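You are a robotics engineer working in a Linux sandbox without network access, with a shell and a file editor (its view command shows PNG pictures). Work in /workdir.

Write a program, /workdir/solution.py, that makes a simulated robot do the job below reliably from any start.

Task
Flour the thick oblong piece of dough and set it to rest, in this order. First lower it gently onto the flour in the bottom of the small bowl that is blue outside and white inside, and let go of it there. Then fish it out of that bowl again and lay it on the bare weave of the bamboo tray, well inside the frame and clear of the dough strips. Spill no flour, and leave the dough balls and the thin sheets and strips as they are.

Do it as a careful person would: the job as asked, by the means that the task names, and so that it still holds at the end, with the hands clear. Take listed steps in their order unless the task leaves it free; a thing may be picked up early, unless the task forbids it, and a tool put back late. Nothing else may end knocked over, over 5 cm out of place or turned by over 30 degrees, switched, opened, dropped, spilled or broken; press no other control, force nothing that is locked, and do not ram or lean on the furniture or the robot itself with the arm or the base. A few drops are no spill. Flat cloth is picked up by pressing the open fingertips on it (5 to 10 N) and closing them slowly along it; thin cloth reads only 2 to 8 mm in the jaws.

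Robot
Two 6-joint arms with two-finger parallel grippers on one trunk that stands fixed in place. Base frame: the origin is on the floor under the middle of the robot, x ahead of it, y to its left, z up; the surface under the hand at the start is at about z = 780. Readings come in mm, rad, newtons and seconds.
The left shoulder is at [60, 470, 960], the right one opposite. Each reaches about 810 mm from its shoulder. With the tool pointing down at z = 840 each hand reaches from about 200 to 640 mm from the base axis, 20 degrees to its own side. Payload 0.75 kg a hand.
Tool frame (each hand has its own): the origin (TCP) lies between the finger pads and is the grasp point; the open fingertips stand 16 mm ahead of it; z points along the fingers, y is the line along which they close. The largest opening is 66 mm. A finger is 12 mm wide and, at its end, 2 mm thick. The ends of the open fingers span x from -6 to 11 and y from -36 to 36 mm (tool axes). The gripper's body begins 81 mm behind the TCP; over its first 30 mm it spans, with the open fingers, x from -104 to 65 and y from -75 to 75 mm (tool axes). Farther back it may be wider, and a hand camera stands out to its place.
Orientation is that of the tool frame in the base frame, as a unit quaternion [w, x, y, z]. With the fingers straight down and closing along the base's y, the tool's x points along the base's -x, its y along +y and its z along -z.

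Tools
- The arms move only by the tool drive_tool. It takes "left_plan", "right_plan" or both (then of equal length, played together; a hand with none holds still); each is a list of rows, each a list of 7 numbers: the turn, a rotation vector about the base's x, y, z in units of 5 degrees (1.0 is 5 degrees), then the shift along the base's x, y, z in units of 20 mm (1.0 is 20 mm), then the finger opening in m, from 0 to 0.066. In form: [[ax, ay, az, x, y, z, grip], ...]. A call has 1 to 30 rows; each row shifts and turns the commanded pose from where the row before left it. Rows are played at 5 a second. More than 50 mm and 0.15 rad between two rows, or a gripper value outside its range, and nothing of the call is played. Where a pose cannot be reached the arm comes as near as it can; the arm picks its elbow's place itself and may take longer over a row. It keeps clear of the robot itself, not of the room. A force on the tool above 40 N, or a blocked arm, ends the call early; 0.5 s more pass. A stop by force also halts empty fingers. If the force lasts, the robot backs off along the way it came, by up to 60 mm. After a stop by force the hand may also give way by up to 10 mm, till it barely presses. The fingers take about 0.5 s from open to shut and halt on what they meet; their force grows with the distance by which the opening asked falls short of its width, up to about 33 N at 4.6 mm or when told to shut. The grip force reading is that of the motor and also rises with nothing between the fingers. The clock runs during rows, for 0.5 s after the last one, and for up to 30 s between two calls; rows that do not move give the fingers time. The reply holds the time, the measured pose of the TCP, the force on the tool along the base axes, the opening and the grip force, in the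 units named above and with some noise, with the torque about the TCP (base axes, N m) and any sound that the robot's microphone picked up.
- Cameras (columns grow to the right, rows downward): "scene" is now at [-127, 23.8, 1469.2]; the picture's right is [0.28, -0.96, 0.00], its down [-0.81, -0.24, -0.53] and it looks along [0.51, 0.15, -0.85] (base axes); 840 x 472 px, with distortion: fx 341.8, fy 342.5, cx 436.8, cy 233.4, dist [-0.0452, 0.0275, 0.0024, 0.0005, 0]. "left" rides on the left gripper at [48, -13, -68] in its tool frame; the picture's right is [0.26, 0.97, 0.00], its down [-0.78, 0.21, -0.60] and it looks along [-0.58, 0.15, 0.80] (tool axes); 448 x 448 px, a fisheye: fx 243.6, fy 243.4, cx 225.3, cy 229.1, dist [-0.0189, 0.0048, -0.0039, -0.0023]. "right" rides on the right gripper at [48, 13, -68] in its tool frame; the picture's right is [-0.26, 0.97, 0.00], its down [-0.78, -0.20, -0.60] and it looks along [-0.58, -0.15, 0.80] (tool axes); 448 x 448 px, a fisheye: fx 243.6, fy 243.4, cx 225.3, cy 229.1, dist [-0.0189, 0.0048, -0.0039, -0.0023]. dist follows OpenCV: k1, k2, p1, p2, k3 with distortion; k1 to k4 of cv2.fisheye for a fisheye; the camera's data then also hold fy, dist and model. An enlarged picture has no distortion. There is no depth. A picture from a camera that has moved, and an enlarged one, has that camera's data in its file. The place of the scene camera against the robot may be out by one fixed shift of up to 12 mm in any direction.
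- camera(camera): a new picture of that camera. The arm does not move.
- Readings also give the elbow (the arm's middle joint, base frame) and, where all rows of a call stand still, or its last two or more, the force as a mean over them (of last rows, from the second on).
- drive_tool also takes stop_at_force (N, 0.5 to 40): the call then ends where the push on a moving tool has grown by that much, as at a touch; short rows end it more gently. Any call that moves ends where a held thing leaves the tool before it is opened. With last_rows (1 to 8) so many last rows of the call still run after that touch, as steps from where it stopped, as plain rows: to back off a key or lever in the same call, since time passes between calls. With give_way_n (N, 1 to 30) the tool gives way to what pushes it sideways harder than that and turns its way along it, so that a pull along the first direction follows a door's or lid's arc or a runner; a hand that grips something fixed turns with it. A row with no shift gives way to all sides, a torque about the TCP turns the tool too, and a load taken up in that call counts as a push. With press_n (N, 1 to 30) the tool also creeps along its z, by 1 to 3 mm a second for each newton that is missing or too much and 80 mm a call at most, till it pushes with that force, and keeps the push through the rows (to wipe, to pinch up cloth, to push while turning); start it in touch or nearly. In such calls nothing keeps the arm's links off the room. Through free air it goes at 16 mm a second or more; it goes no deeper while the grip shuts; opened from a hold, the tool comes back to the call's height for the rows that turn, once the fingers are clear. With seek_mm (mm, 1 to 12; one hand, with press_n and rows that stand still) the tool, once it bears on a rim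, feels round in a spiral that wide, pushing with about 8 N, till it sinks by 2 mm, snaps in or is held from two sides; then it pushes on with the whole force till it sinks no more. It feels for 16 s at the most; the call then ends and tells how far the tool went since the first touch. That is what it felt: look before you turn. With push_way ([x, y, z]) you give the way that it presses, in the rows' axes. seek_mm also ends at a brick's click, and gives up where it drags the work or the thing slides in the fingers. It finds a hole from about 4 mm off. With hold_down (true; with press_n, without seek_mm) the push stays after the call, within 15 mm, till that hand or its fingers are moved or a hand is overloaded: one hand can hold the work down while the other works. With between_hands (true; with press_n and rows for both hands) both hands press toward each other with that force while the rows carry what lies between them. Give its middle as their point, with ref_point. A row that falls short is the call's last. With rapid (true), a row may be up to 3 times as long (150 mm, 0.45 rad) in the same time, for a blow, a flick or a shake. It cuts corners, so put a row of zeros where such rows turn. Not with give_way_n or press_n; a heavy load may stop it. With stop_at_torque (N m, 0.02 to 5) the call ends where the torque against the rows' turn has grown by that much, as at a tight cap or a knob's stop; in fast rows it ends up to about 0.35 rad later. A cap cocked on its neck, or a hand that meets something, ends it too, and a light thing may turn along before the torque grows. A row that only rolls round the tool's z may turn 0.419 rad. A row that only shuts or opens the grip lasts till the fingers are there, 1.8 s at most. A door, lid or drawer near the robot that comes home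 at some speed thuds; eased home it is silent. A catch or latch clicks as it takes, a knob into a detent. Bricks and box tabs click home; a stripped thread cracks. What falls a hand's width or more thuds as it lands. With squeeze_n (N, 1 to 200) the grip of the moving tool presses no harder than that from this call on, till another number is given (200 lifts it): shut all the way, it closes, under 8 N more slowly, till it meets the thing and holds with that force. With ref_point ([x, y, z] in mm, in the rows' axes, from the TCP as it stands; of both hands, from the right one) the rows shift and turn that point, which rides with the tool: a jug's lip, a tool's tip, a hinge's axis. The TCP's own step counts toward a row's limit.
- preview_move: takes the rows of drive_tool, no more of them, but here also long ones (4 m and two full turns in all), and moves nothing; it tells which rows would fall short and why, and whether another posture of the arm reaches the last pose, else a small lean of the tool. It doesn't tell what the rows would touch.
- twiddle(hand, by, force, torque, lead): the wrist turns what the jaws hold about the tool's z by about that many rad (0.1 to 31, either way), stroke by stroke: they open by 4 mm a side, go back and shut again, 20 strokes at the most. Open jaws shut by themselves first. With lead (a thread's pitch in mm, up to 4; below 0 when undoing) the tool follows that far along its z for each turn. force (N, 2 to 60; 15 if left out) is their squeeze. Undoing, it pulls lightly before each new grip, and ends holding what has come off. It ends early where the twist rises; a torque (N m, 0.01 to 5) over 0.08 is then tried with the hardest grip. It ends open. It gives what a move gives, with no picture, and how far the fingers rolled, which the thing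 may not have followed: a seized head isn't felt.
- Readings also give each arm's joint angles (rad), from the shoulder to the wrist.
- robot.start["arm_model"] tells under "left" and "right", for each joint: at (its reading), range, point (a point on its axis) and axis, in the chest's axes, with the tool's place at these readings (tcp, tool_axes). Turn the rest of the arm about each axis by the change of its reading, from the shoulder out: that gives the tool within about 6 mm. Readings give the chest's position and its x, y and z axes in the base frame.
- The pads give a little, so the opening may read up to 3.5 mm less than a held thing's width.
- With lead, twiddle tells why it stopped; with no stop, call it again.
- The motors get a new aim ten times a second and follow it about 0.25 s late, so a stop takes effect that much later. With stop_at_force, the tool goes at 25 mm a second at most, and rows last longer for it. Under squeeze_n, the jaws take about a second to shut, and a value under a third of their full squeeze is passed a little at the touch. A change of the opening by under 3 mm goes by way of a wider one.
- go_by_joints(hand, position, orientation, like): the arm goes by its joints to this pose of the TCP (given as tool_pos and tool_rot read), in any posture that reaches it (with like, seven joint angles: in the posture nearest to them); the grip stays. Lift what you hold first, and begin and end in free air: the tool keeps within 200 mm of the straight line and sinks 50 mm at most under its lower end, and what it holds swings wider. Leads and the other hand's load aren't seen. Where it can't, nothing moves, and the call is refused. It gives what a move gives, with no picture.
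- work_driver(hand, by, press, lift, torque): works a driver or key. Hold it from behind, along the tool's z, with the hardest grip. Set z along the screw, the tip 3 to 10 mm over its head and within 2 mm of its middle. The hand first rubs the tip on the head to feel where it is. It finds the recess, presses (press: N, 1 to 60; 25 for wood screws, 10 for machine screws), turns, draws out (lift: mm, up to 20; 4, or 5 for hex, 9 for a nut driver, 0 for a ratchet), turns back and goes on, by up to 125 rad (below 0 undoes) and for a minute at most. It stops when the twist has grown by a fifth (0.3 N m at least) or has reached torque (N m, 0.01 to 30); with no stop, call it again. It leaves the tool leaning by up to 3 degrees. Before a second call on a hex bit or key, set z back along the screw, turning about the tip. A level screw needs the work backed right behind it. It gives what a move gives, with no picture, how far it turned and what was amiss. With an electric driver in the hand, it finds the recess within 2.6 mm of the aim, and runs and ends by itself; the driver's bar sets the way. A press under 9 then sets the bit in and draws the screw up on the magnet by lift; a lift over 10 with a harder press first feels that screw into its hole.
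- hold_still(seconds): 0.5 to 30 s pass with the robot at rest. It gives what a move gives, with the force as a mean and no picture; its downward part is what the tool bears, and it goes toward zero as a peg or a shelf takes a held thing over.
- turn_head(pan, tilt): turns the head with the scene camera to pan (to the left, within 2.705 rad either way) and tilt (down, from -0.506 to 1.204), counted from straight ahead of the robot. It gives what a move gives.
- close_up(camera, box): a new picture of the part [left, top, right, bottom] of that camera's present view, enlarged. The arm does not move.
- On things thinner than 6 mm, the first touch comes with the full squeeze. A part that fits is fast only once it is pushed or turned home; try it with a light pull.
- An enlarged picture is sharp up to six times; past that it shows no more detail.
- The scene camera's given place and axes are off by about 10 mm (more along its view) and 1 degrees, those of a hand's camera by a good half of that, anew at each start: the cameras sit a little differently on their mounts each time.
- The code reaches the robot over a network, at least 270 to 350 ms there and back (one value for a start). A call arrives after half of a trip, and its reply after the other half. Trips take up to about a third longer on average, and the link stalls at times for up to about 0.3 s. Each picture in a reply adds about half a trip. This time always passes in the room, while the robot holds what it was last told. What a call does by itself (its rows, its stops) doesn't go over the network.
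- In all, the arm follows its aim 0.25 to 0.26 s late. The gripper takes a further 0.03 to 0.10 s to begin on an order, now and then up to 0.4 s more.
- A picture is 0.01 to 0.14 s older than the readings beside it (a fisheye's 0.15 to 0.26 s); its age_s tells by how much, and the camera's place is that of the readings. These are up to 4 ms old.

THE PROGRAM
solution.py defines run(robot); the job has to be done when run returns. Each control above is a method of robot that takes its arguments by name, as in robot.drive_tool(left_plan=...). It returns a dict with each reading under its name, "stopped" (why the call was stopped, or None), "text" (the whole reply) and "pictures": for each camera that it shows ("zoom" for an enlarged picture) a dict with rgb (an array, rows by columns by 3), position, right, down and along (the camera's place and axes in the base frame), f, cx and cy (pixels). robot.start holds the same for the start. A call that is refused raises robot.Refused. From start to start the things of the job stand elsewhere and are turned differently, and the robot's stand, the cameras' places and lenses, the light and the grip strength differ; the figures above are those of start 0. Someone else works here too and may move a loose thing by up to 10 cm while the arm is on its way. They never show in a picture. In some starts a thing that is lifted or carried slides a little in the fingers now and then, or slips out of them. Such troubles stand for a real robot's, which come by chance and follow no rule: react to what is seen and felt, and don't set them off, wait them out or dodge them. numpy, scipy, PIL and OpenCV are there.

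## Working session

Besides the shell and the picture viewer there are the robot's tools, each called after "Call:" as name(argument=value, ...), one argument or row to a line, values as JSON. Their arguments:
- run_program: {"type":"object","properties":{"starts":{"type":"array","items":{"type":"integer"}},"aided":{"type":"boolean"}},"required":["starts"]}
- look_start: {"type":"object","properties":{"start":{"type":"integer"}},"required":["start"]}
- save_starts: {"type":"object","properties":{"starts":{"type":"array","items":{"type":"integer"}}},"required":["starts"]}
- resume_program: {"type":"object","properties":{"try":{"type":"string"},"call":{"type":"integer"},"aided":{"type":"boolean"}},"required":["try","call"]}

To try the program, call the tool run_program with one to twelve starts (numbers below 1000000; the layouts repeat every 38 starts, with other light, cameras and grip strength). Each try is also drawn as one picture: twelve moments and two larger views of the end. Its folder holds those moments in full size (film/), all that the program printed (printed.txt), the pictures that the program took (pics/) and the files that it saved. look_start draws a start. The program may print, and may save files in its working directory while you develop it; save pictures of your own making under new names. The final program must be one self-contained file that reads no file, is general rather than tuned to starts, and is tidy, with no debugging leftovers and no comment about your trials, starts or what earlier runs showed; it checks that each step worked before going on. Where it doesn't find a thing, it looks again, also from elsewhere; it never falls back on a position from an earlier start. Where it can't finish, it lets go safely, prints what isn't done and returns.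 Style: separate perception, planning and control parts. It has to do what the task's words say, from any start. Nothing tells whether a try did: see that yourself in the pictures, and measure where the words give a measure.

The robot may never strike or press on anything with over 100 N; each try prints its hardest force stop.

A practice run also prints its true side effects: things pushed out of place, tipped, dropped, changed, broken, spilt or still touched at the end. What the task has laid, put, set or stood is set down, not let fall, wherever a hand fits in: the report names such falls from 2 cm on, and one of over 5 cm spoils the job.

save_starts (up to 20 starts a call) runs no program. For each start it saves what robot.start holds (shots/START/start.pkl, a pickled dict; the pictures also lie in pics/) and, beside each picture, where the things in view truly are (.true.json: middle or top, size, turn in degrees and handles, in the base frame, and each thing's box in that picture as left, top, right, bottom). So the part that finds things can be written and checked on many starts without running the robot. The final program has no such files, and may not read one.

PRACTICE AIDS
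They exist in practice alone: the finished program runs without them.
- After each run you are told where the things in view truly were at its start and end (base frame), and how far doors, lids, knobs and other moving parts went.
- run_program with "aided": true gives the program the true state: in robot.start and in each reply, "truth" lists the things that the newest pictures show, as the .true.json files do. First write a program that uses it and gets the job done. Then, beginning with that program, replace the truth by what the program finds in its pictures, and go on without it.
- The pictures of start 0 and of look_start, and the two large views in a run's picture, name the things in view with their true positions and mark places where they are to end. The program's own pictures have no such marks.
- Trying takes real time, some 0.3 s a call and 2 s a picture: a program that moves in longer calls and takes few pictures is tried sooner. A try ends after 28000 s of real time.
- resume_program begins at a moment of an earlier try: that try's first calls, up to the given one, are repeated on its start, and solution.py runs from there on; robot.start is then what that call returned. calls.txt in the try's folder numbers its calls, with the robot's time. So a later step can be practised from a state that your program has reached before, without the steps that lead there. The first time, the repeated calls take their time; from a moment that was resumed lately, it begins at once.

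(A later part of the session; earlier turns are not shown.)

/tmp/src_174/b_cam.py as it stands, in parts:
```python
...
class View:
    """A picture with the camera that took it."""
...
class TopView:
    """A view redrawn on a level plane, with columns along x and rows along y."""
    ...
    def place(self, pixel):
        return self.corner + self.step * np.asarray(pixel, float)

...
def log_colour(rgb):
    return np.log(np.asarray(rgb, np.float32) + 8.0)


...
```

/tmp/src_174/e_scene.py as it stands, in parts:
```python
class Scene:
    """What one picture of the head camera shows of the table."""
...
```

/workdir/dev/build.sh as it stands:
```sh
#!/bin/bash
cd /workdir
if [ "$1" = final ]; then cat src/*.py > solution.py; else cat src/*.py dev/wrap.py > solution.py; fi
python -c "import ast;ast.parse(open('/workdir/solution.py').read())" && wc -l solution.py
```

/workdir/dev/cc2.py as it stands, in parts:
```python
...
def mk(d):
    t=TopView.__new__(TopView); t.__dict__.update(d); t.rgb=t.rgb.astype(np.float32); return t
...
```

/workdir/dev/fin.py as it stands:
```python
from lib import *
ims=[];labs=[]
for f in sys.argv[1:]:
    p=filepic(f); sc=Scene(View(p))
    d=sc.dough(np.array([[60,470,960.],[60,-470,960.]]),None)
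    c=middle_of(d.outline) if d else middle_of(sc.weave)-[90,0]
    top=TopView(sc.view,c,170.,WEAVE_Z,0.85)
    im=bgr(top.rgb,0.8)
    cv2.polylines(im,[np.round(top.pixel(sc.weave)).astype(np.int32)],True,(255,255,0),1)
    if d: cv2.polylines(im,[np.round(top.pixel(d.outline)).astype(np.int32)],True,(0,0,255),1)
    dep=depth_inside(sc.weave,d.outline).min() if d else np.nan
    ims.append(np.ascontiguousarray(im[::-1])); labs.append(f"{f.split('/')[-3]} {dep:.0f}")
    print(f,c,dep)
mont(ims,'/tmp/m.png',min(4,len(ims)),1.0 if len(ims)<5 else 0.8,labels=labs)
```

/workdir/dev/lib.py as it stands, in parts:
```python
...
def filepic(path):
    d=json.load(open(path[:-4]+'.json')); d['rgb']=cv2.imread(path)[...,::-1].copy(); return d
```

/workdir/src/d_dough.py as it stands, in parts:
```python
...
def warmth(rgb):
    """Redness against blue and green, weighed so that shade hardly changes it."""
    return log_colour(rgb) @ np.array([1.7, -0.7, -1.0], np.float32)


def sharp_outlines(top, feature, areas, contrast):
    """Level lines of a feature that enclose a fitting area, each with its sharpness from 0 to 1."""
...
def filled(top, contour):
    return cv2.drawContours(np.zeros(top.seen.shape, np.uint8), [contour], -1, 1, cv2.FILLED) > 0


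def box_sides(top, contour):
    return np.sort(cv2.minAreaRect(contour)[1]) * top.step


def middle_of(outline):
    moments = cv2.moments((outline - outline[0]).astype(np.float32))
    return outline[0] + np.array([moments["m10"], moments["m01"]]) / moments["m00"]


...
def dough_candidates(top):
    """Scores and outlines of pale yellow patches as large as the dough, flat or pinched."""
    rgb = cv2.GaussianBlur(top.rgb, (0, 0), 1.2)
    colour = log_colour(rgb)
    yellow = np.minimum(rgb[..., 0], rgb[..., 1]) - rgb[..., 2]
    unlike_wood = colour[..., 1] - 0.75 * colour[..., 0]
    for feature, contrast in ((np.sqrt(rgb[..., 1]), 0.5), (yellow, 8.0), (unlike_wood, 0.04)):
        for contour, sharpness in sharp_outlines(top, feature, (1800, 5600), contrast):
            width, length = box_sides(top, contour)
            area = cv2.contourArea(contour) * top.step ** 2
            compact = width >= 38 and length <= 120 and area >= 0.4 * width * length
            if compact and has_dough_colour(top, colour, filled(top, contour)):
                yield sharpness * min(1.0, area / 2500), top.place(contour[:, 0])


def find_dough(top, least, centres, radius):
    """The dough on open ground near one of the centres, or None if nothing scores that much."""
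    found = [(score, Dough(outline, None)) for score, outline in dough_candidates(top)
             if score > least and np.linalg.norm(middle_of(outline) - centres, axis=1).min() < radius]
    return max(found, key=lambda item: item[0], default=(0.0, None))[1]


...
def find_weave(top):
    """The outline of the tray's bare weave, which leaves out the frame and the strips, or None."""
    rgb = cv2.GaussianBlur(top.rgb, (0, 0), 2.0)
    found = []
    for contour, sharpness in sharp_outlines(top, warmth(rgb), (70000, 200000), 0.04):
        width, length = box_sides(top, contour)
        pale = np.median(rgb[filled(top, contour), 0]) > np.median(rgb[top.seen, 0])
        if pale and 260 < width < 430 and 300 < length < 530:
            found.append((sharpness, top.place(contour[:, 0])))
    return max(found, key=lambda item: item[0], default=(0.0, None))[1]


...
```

View /tmp/m.png

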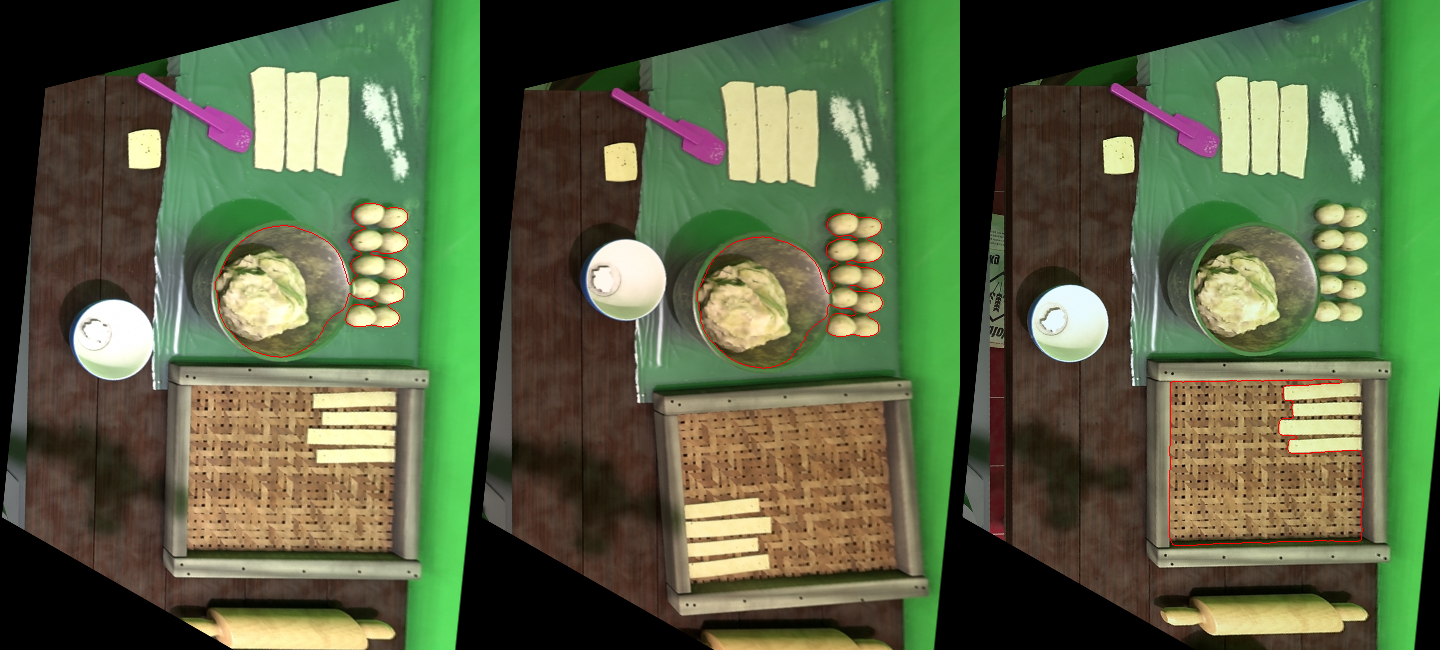

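```bash
cd /workdir/dev; cat > t24.py <<'E'
from cast import *
def two(d):
    Z=[f for f in sorted(glob.glob(d+'/pics/*_zoom.png')) if json.load(open(f[:-4]+'.json'))['position'][2]>1300]
    out=[]
    for f in (Z[0],Z[-1]) if '1149' not in d else Z[:4]:
        top=TopView(View(filepic(f)),Scene.CENTRE,Scene.HALF,789,2.)
        rgb = cv2.GaussianBlur(top.rgb, (0, 0), 2.0); W=warmth(rgb)
        grain=np.abs(ndimage.gaussian_laplace(log_colour(top.rgb[...,0]),1.5))
        C=[]
        for contour, sharpness in sharp_outlines(top, W, (50000, 220000), 0.04):
            w,l=box_sides(top, contour); m=filled(top,contour)
            if not(240<w<450 and l<560): continue
            mid=middle_of(top.place(contour[:,0]))
            C.append([*mid,sharpness,w,l,cv2.contourArea(contour)*4,cv2.contourArea(cv2.convexHull(contour))*4/w/l,np.median(grain[m])*100,np.median(W[m]),np.mean(W[top.seen]<np.median(W[m])),np.median(rgb[m,0])/np.median(rgb[top.seen,0]),np.median(grain[m])/np.median(grain[top.seen])])
        out.append((f[14:],np.array(C)))
    return out
if __name__=='__main__':
    cv2.setNumThreads(1)
    D=list({d.split('start')[-1]:d for d in sorted(glob.glob('/workdir/runs/*_start*')) if int(d[14:17])>=60 and len(glob.glob(d+'/pics/006_zoom.png'))}.values())
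    R=sum(Pool().map(two,D),[]); pickle.dump(R,open('/tmp/t24.pkl','wb'))
    T=[];F=[]
    for f,C in R:
        t=np.linalg.norm(C[:,:2]-(710,420),axis=1)<130
        if not t.any(): print('none',f); continue
        T.append(C[t][C[t,2].argmax()]); F+=list(C[~t])
    T=np.array(T);F=np.array(F); print(len(T),len(F))
    for k,n in enumerate('x y sharp w l area hull grain warm rank pale relgrain'.split()): print(n,np.percentile(T[:,k],[0,2,50,98,100]),'|',np.percentile(F[:,k],[0,2,50,98,100]))
E
time python t24.py
```

```text
392 1380
x [600.59 632.57 723.86 807.14 818.27] | [286.86 345.98 744.08 830.14 863.92]
y [366.38 391.59 440.55 524.46 539.74] | [-216.78 -144.45   46.02  459.91  507.1 ]
sharp [0.56 0.58 0.62 0.64 0.65] | [0.3  0.35 0.56 0.64 0.65]
w [322.   327.87 344.87 363.78 372.55] | [240.01 241.71 262.43 373.99 445.05]
l [389.31 395.12 420.47 450.25 464.95] | [257.39 261.81 448.11 521.32 559.89]
area [103700.   105025.84 117998.   135448.16 140224.  ] | [ 50002.    50373.16  80016.    97348.72 104770.  ]
hull [0.89 0.89 0.95 0.99 0.99] | [0.66 0.71 0.83 0.85 0.86]
grain [2.02 2.08 2.59 3.45 3.58] | [0.84 0.92 1.81 2.1  2.32]
warm [0.57 0.6  0.79 1.02 1.2 ] | [0.13 0.19 0.38 0.75 0.92]
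rank [0.85 0.86 0.9  0.92 0.92] | [0.42 0.46 0.54 0.83 0.93]
pale [1.78 1.8  1.91 1.99 2.02] | [0.74 0.77 1.71 1.92 1.98]
relgrain [1.83 1.87 2.36 3.15 3.47] | [0.74 0.84 1.65 2.14 2.37]
real	0m31.509s
user	0m58.722s
sys	0m2.451s
```

```bash
cd /workdir; python - <<'E'
p='src/d_dough.py'; s=open(p).read()
a=s.index('    found = []\n    for contour, sharpness in sharp_outlines(top, warmth(rgb)'); b=s.index('            found.append((sharpness, top.place')
s=s[:a]+'''    feature, red, found = warmth(rgb), rgb[..., 0], []
    for contour, sharpness in sharp_outlines(top, feature, (80000, 200000), 0.04):
        (width, length), patch = box_sides(top, contour), filled(top, contour)
        pale = np.median(red[patch]) > np.median(red[top.seen])
        warm = np.median(feature[patch]) > np.percentile(feature[top.seen], 70)
        if pale and warm and 280 < width < 430 and 300 < length < 530:
'''+s[b:]
open(p,'w').write(s)
E
cd dev; python - <<'E'
from lib import *
R=pickle.load(open('/tmp/t24.pkl','rb'))
F=np.array([c for f,C in R for c in C if np.linalg.norm(c[:2]-(710,420))>=130])
m=(F[:,9]>0.7)&(F[:,10]>1); print(m.sum()); print(F[m][np.argsort(-F[m,5])][:5])
m=(F[:,1]<250)&(F[:,10]>1); print(np.percentile(F[m,9],[0,50,99,100]))
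E
python t23.py; python cast.py 174
```

```text
6
[[  860.32   441.2      0.35   339.41   428.54 82584.       0.8      1.83     0.83     0.93     1.82     1.73]
 [  849.01   478.13     0.3    335.1    363.19 68680.       0.8      2.21     0.82     0.92     1.8      1.79]
 [  840.48   445.8      0.3    328.15   341.57 64110.       0.81     1.74     0.92     0.92     1.83     1.56]
 [  846.16   452.15     0.31   329.25   399.69 62894.       0.71     1.7      0.92     0.92     1.84     1.53]
 [  863.92   488.89     0.3    336.56   359.57 62704.       0.75     2.15     0.82     0.92     1.81     1.75]]
[0.42 0.54 0.6  0.61]
143
w [322.   328.31 335.54 343.52 355.83 368.35 372.55] 135_start1036 108_start305
l [389.34 395.49 408.76 420.43 436.   449.82 464.84] 135_start1034 174_start1142
area [103700.   104888.   111002.   117412.   125696.72 135567.12 140224.  ] 135_start1034 134_start325
perim [1513.02 1566.55 1683.   1829.59 1988.79 2176.17 2355.41] 157_start1050 134_start325
rimr [70.25 70.99 71.99 73.51 75.04 76.22 76.83] 135_start1034 165_start1078
rimn [108.   108.84 118.   120.   120.   120.   120.  ] 116_start308 075_start218
blue [0.45 0.56 0.72 0.87 0.99 1.08 1.26] 135_start1034 116_start318
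dw [64.   64.   66.   68.   69.39 70.05 70.78] 108_start300 108_start306
dl [75.35 76.   78.   79.91 80.34 82.03 84.  ] 075_start234 174_start1151
darea [4406.   4480.8  4705.44 4898.   5136.56 5287.6  5310.  ] 075_start234 096_start271
ew [58.   59.05 60.87 62.69 65.99 68.12 88.92] 124_start320 174_start1145
el [ 67.94  90.33  95.64 100.   104.74 111.03 118.15] 165_start1078 096_start280
earea [2686.   3518.48 3992.   4318.   4598.72 5010.32 5238.  ] 165_start1078 171_start1135
efill [0.56 0.6  0.66 0.68 0.7  0.73 0.93] 171_start1128 174_start1149
edist [414.14 544.42 579.02 608.01 637.16 659.14 672.53] 174_start1149 171_start1039
```

```bash
cd /workdir/dev; python fin.py $(for d in ../runs/174_* ../runs/165_start1078 ../runs/096_start280 ../runs/171_start1135 ../runs/171_start1128; do case $d in *1149) continue;; esac; ls $d/pics/*_zoom.png | tail -1; done) | awk '{printf "%s %d; ", substr($1,18,4), $NF}'
```

```text
1141 42; 1142 77; 1143 54; 1144 73; 1145 37; 1146 83; 1147 65; 1148 57; 1150 79; 1151 47; 1152 40; 1078 69; 280/ 66; 1135 86; 1128 68; 
```

View /tmp/m.png

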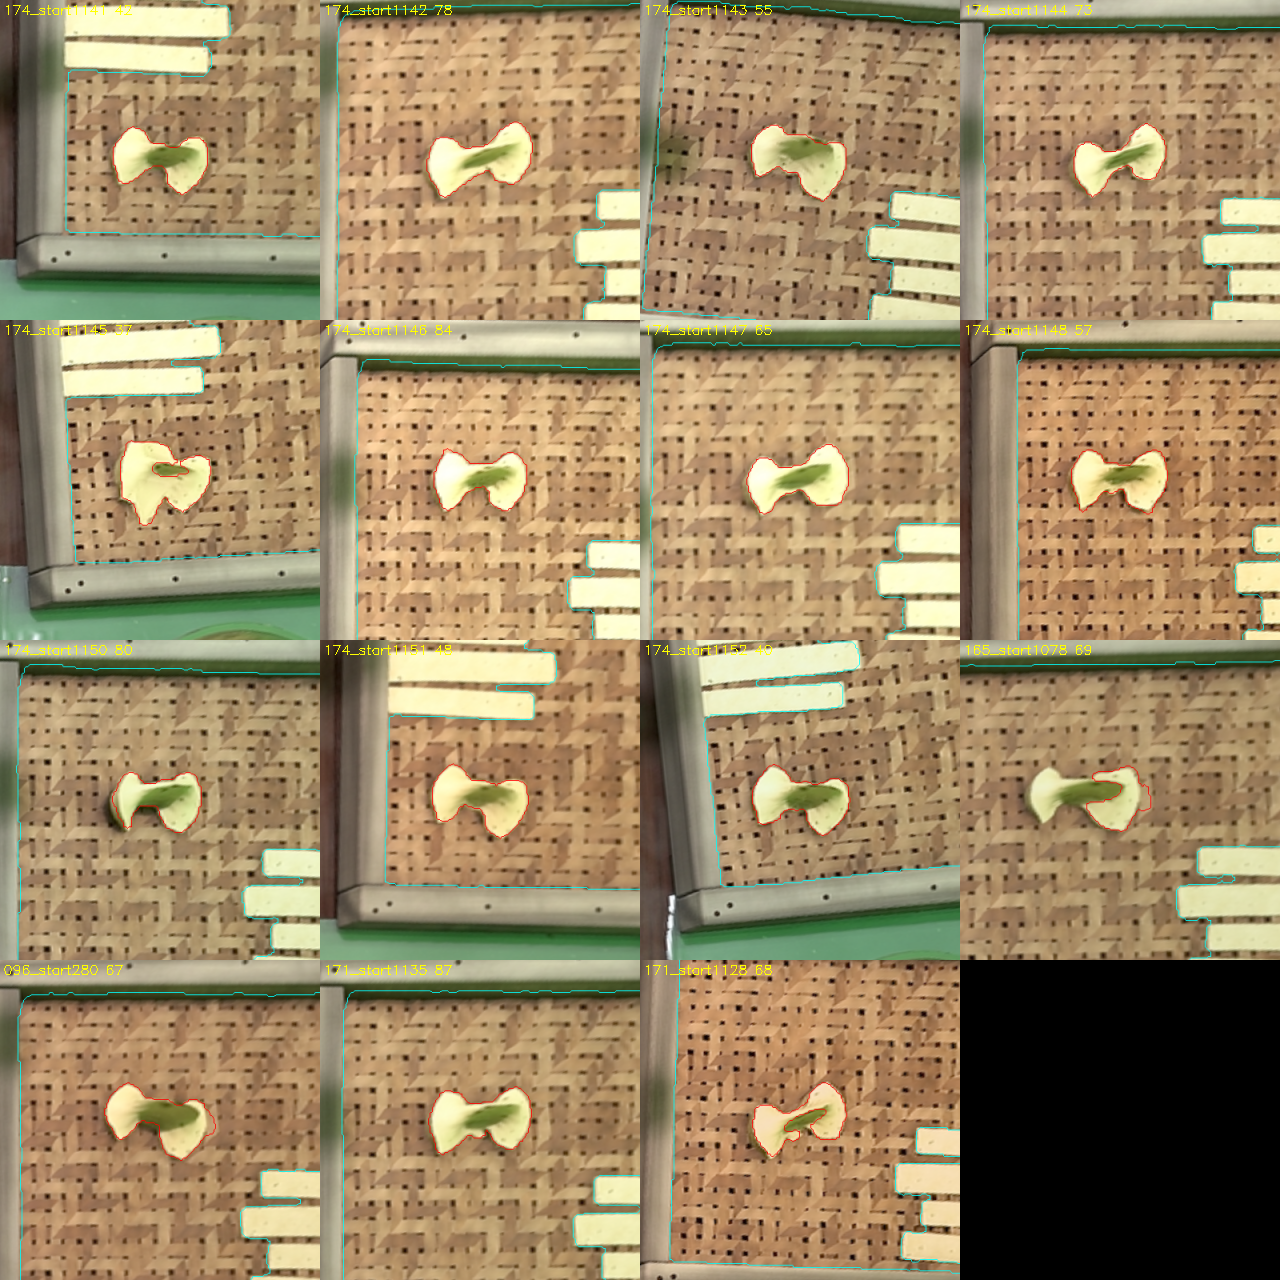

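```bash
cd /workdir; sed -i 's/(1800, 5600), contrast/(1800, 6200), contrast/; s/length <= 120 and area/length <= 130 and area/' src/d_dough.py; cd dev; cat > cc4.py <<'E'
from cc2 import *
def one(d):
    out=[]
    T=[x for x in pickle.load(open(d+'/tops.pkl','rb')) if x[2]!='bowl']
    for i,t,a,res in T:
        r=find_dough(mk(t),*a)
        if (r is None)!=(res is None) or (r is not None and np.linalg.norm(middle_of(r.outline)-middle_of(res))>3):
            out.append((d[14:],i,t['step']==2.0,None if res is None else (middle_of(res).round(),round(cv2.contourArea(np.float32(res)))),None if r is None else (middle_of(r.outline).round(),round(cv2.contourArea(np.float32(r.outline))))))
    return len(T),out
if __name__=='__main__':
    D={d.split('start')[-1]:d for d in sorted(glob.glob('/workdir/runs/*_start*')) if os.path.exists(d+'/tops.pkl') and int(d[14:17])>=96}
    cv2.setNumThreads(1); R=Pool().map(one,list(D.values())); print(len(D),sum(r[0] for r in R))
    for n,o in R:
        for x in o: print(x)
E
time python cc4.py
```

```text
90 1014
real	2m12.664s
user	4m2.913s
sys	0m2.945s
```

```bash
cd /workdir; dev/build.sh final; awk 'length>120' solution.py; python -m pyflakes solution.py 2>/dev/null; cp solution.py /tmp/final_175.py; cp -r src /tmp/src_175; cd dev; timeout 500 python mock.py "none slip1" 2>&1 | tail -12; cmp /workdir/solution.py /tmp/final_175.py
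```

```text
1395 solution.py
  picked left [ 1.5  2.7 12.8]
  released at [624. 377. 786.] fall -3 bowl off 432
Done: the floured dough rests on the tray's bare weave. | 100 | calls
## slip1
  picked right [0.5 0.5 5.2]
  EVENT slip1
  released at [ 349. -104.  868.] fall 88 bowl off 200
  picked right [0.6 0.8 4.4]
  released at [299.  88. 801.] fall 13 bowl off 2
  picked left [ 1.3  2.9 12.7]
  released at [624. 385. 786.] fall -3 bowl off 438
Looking again, since the right hand has lost the dough. | Done: the floured dough rests on the tray's bare weave. | 131 | calls
```

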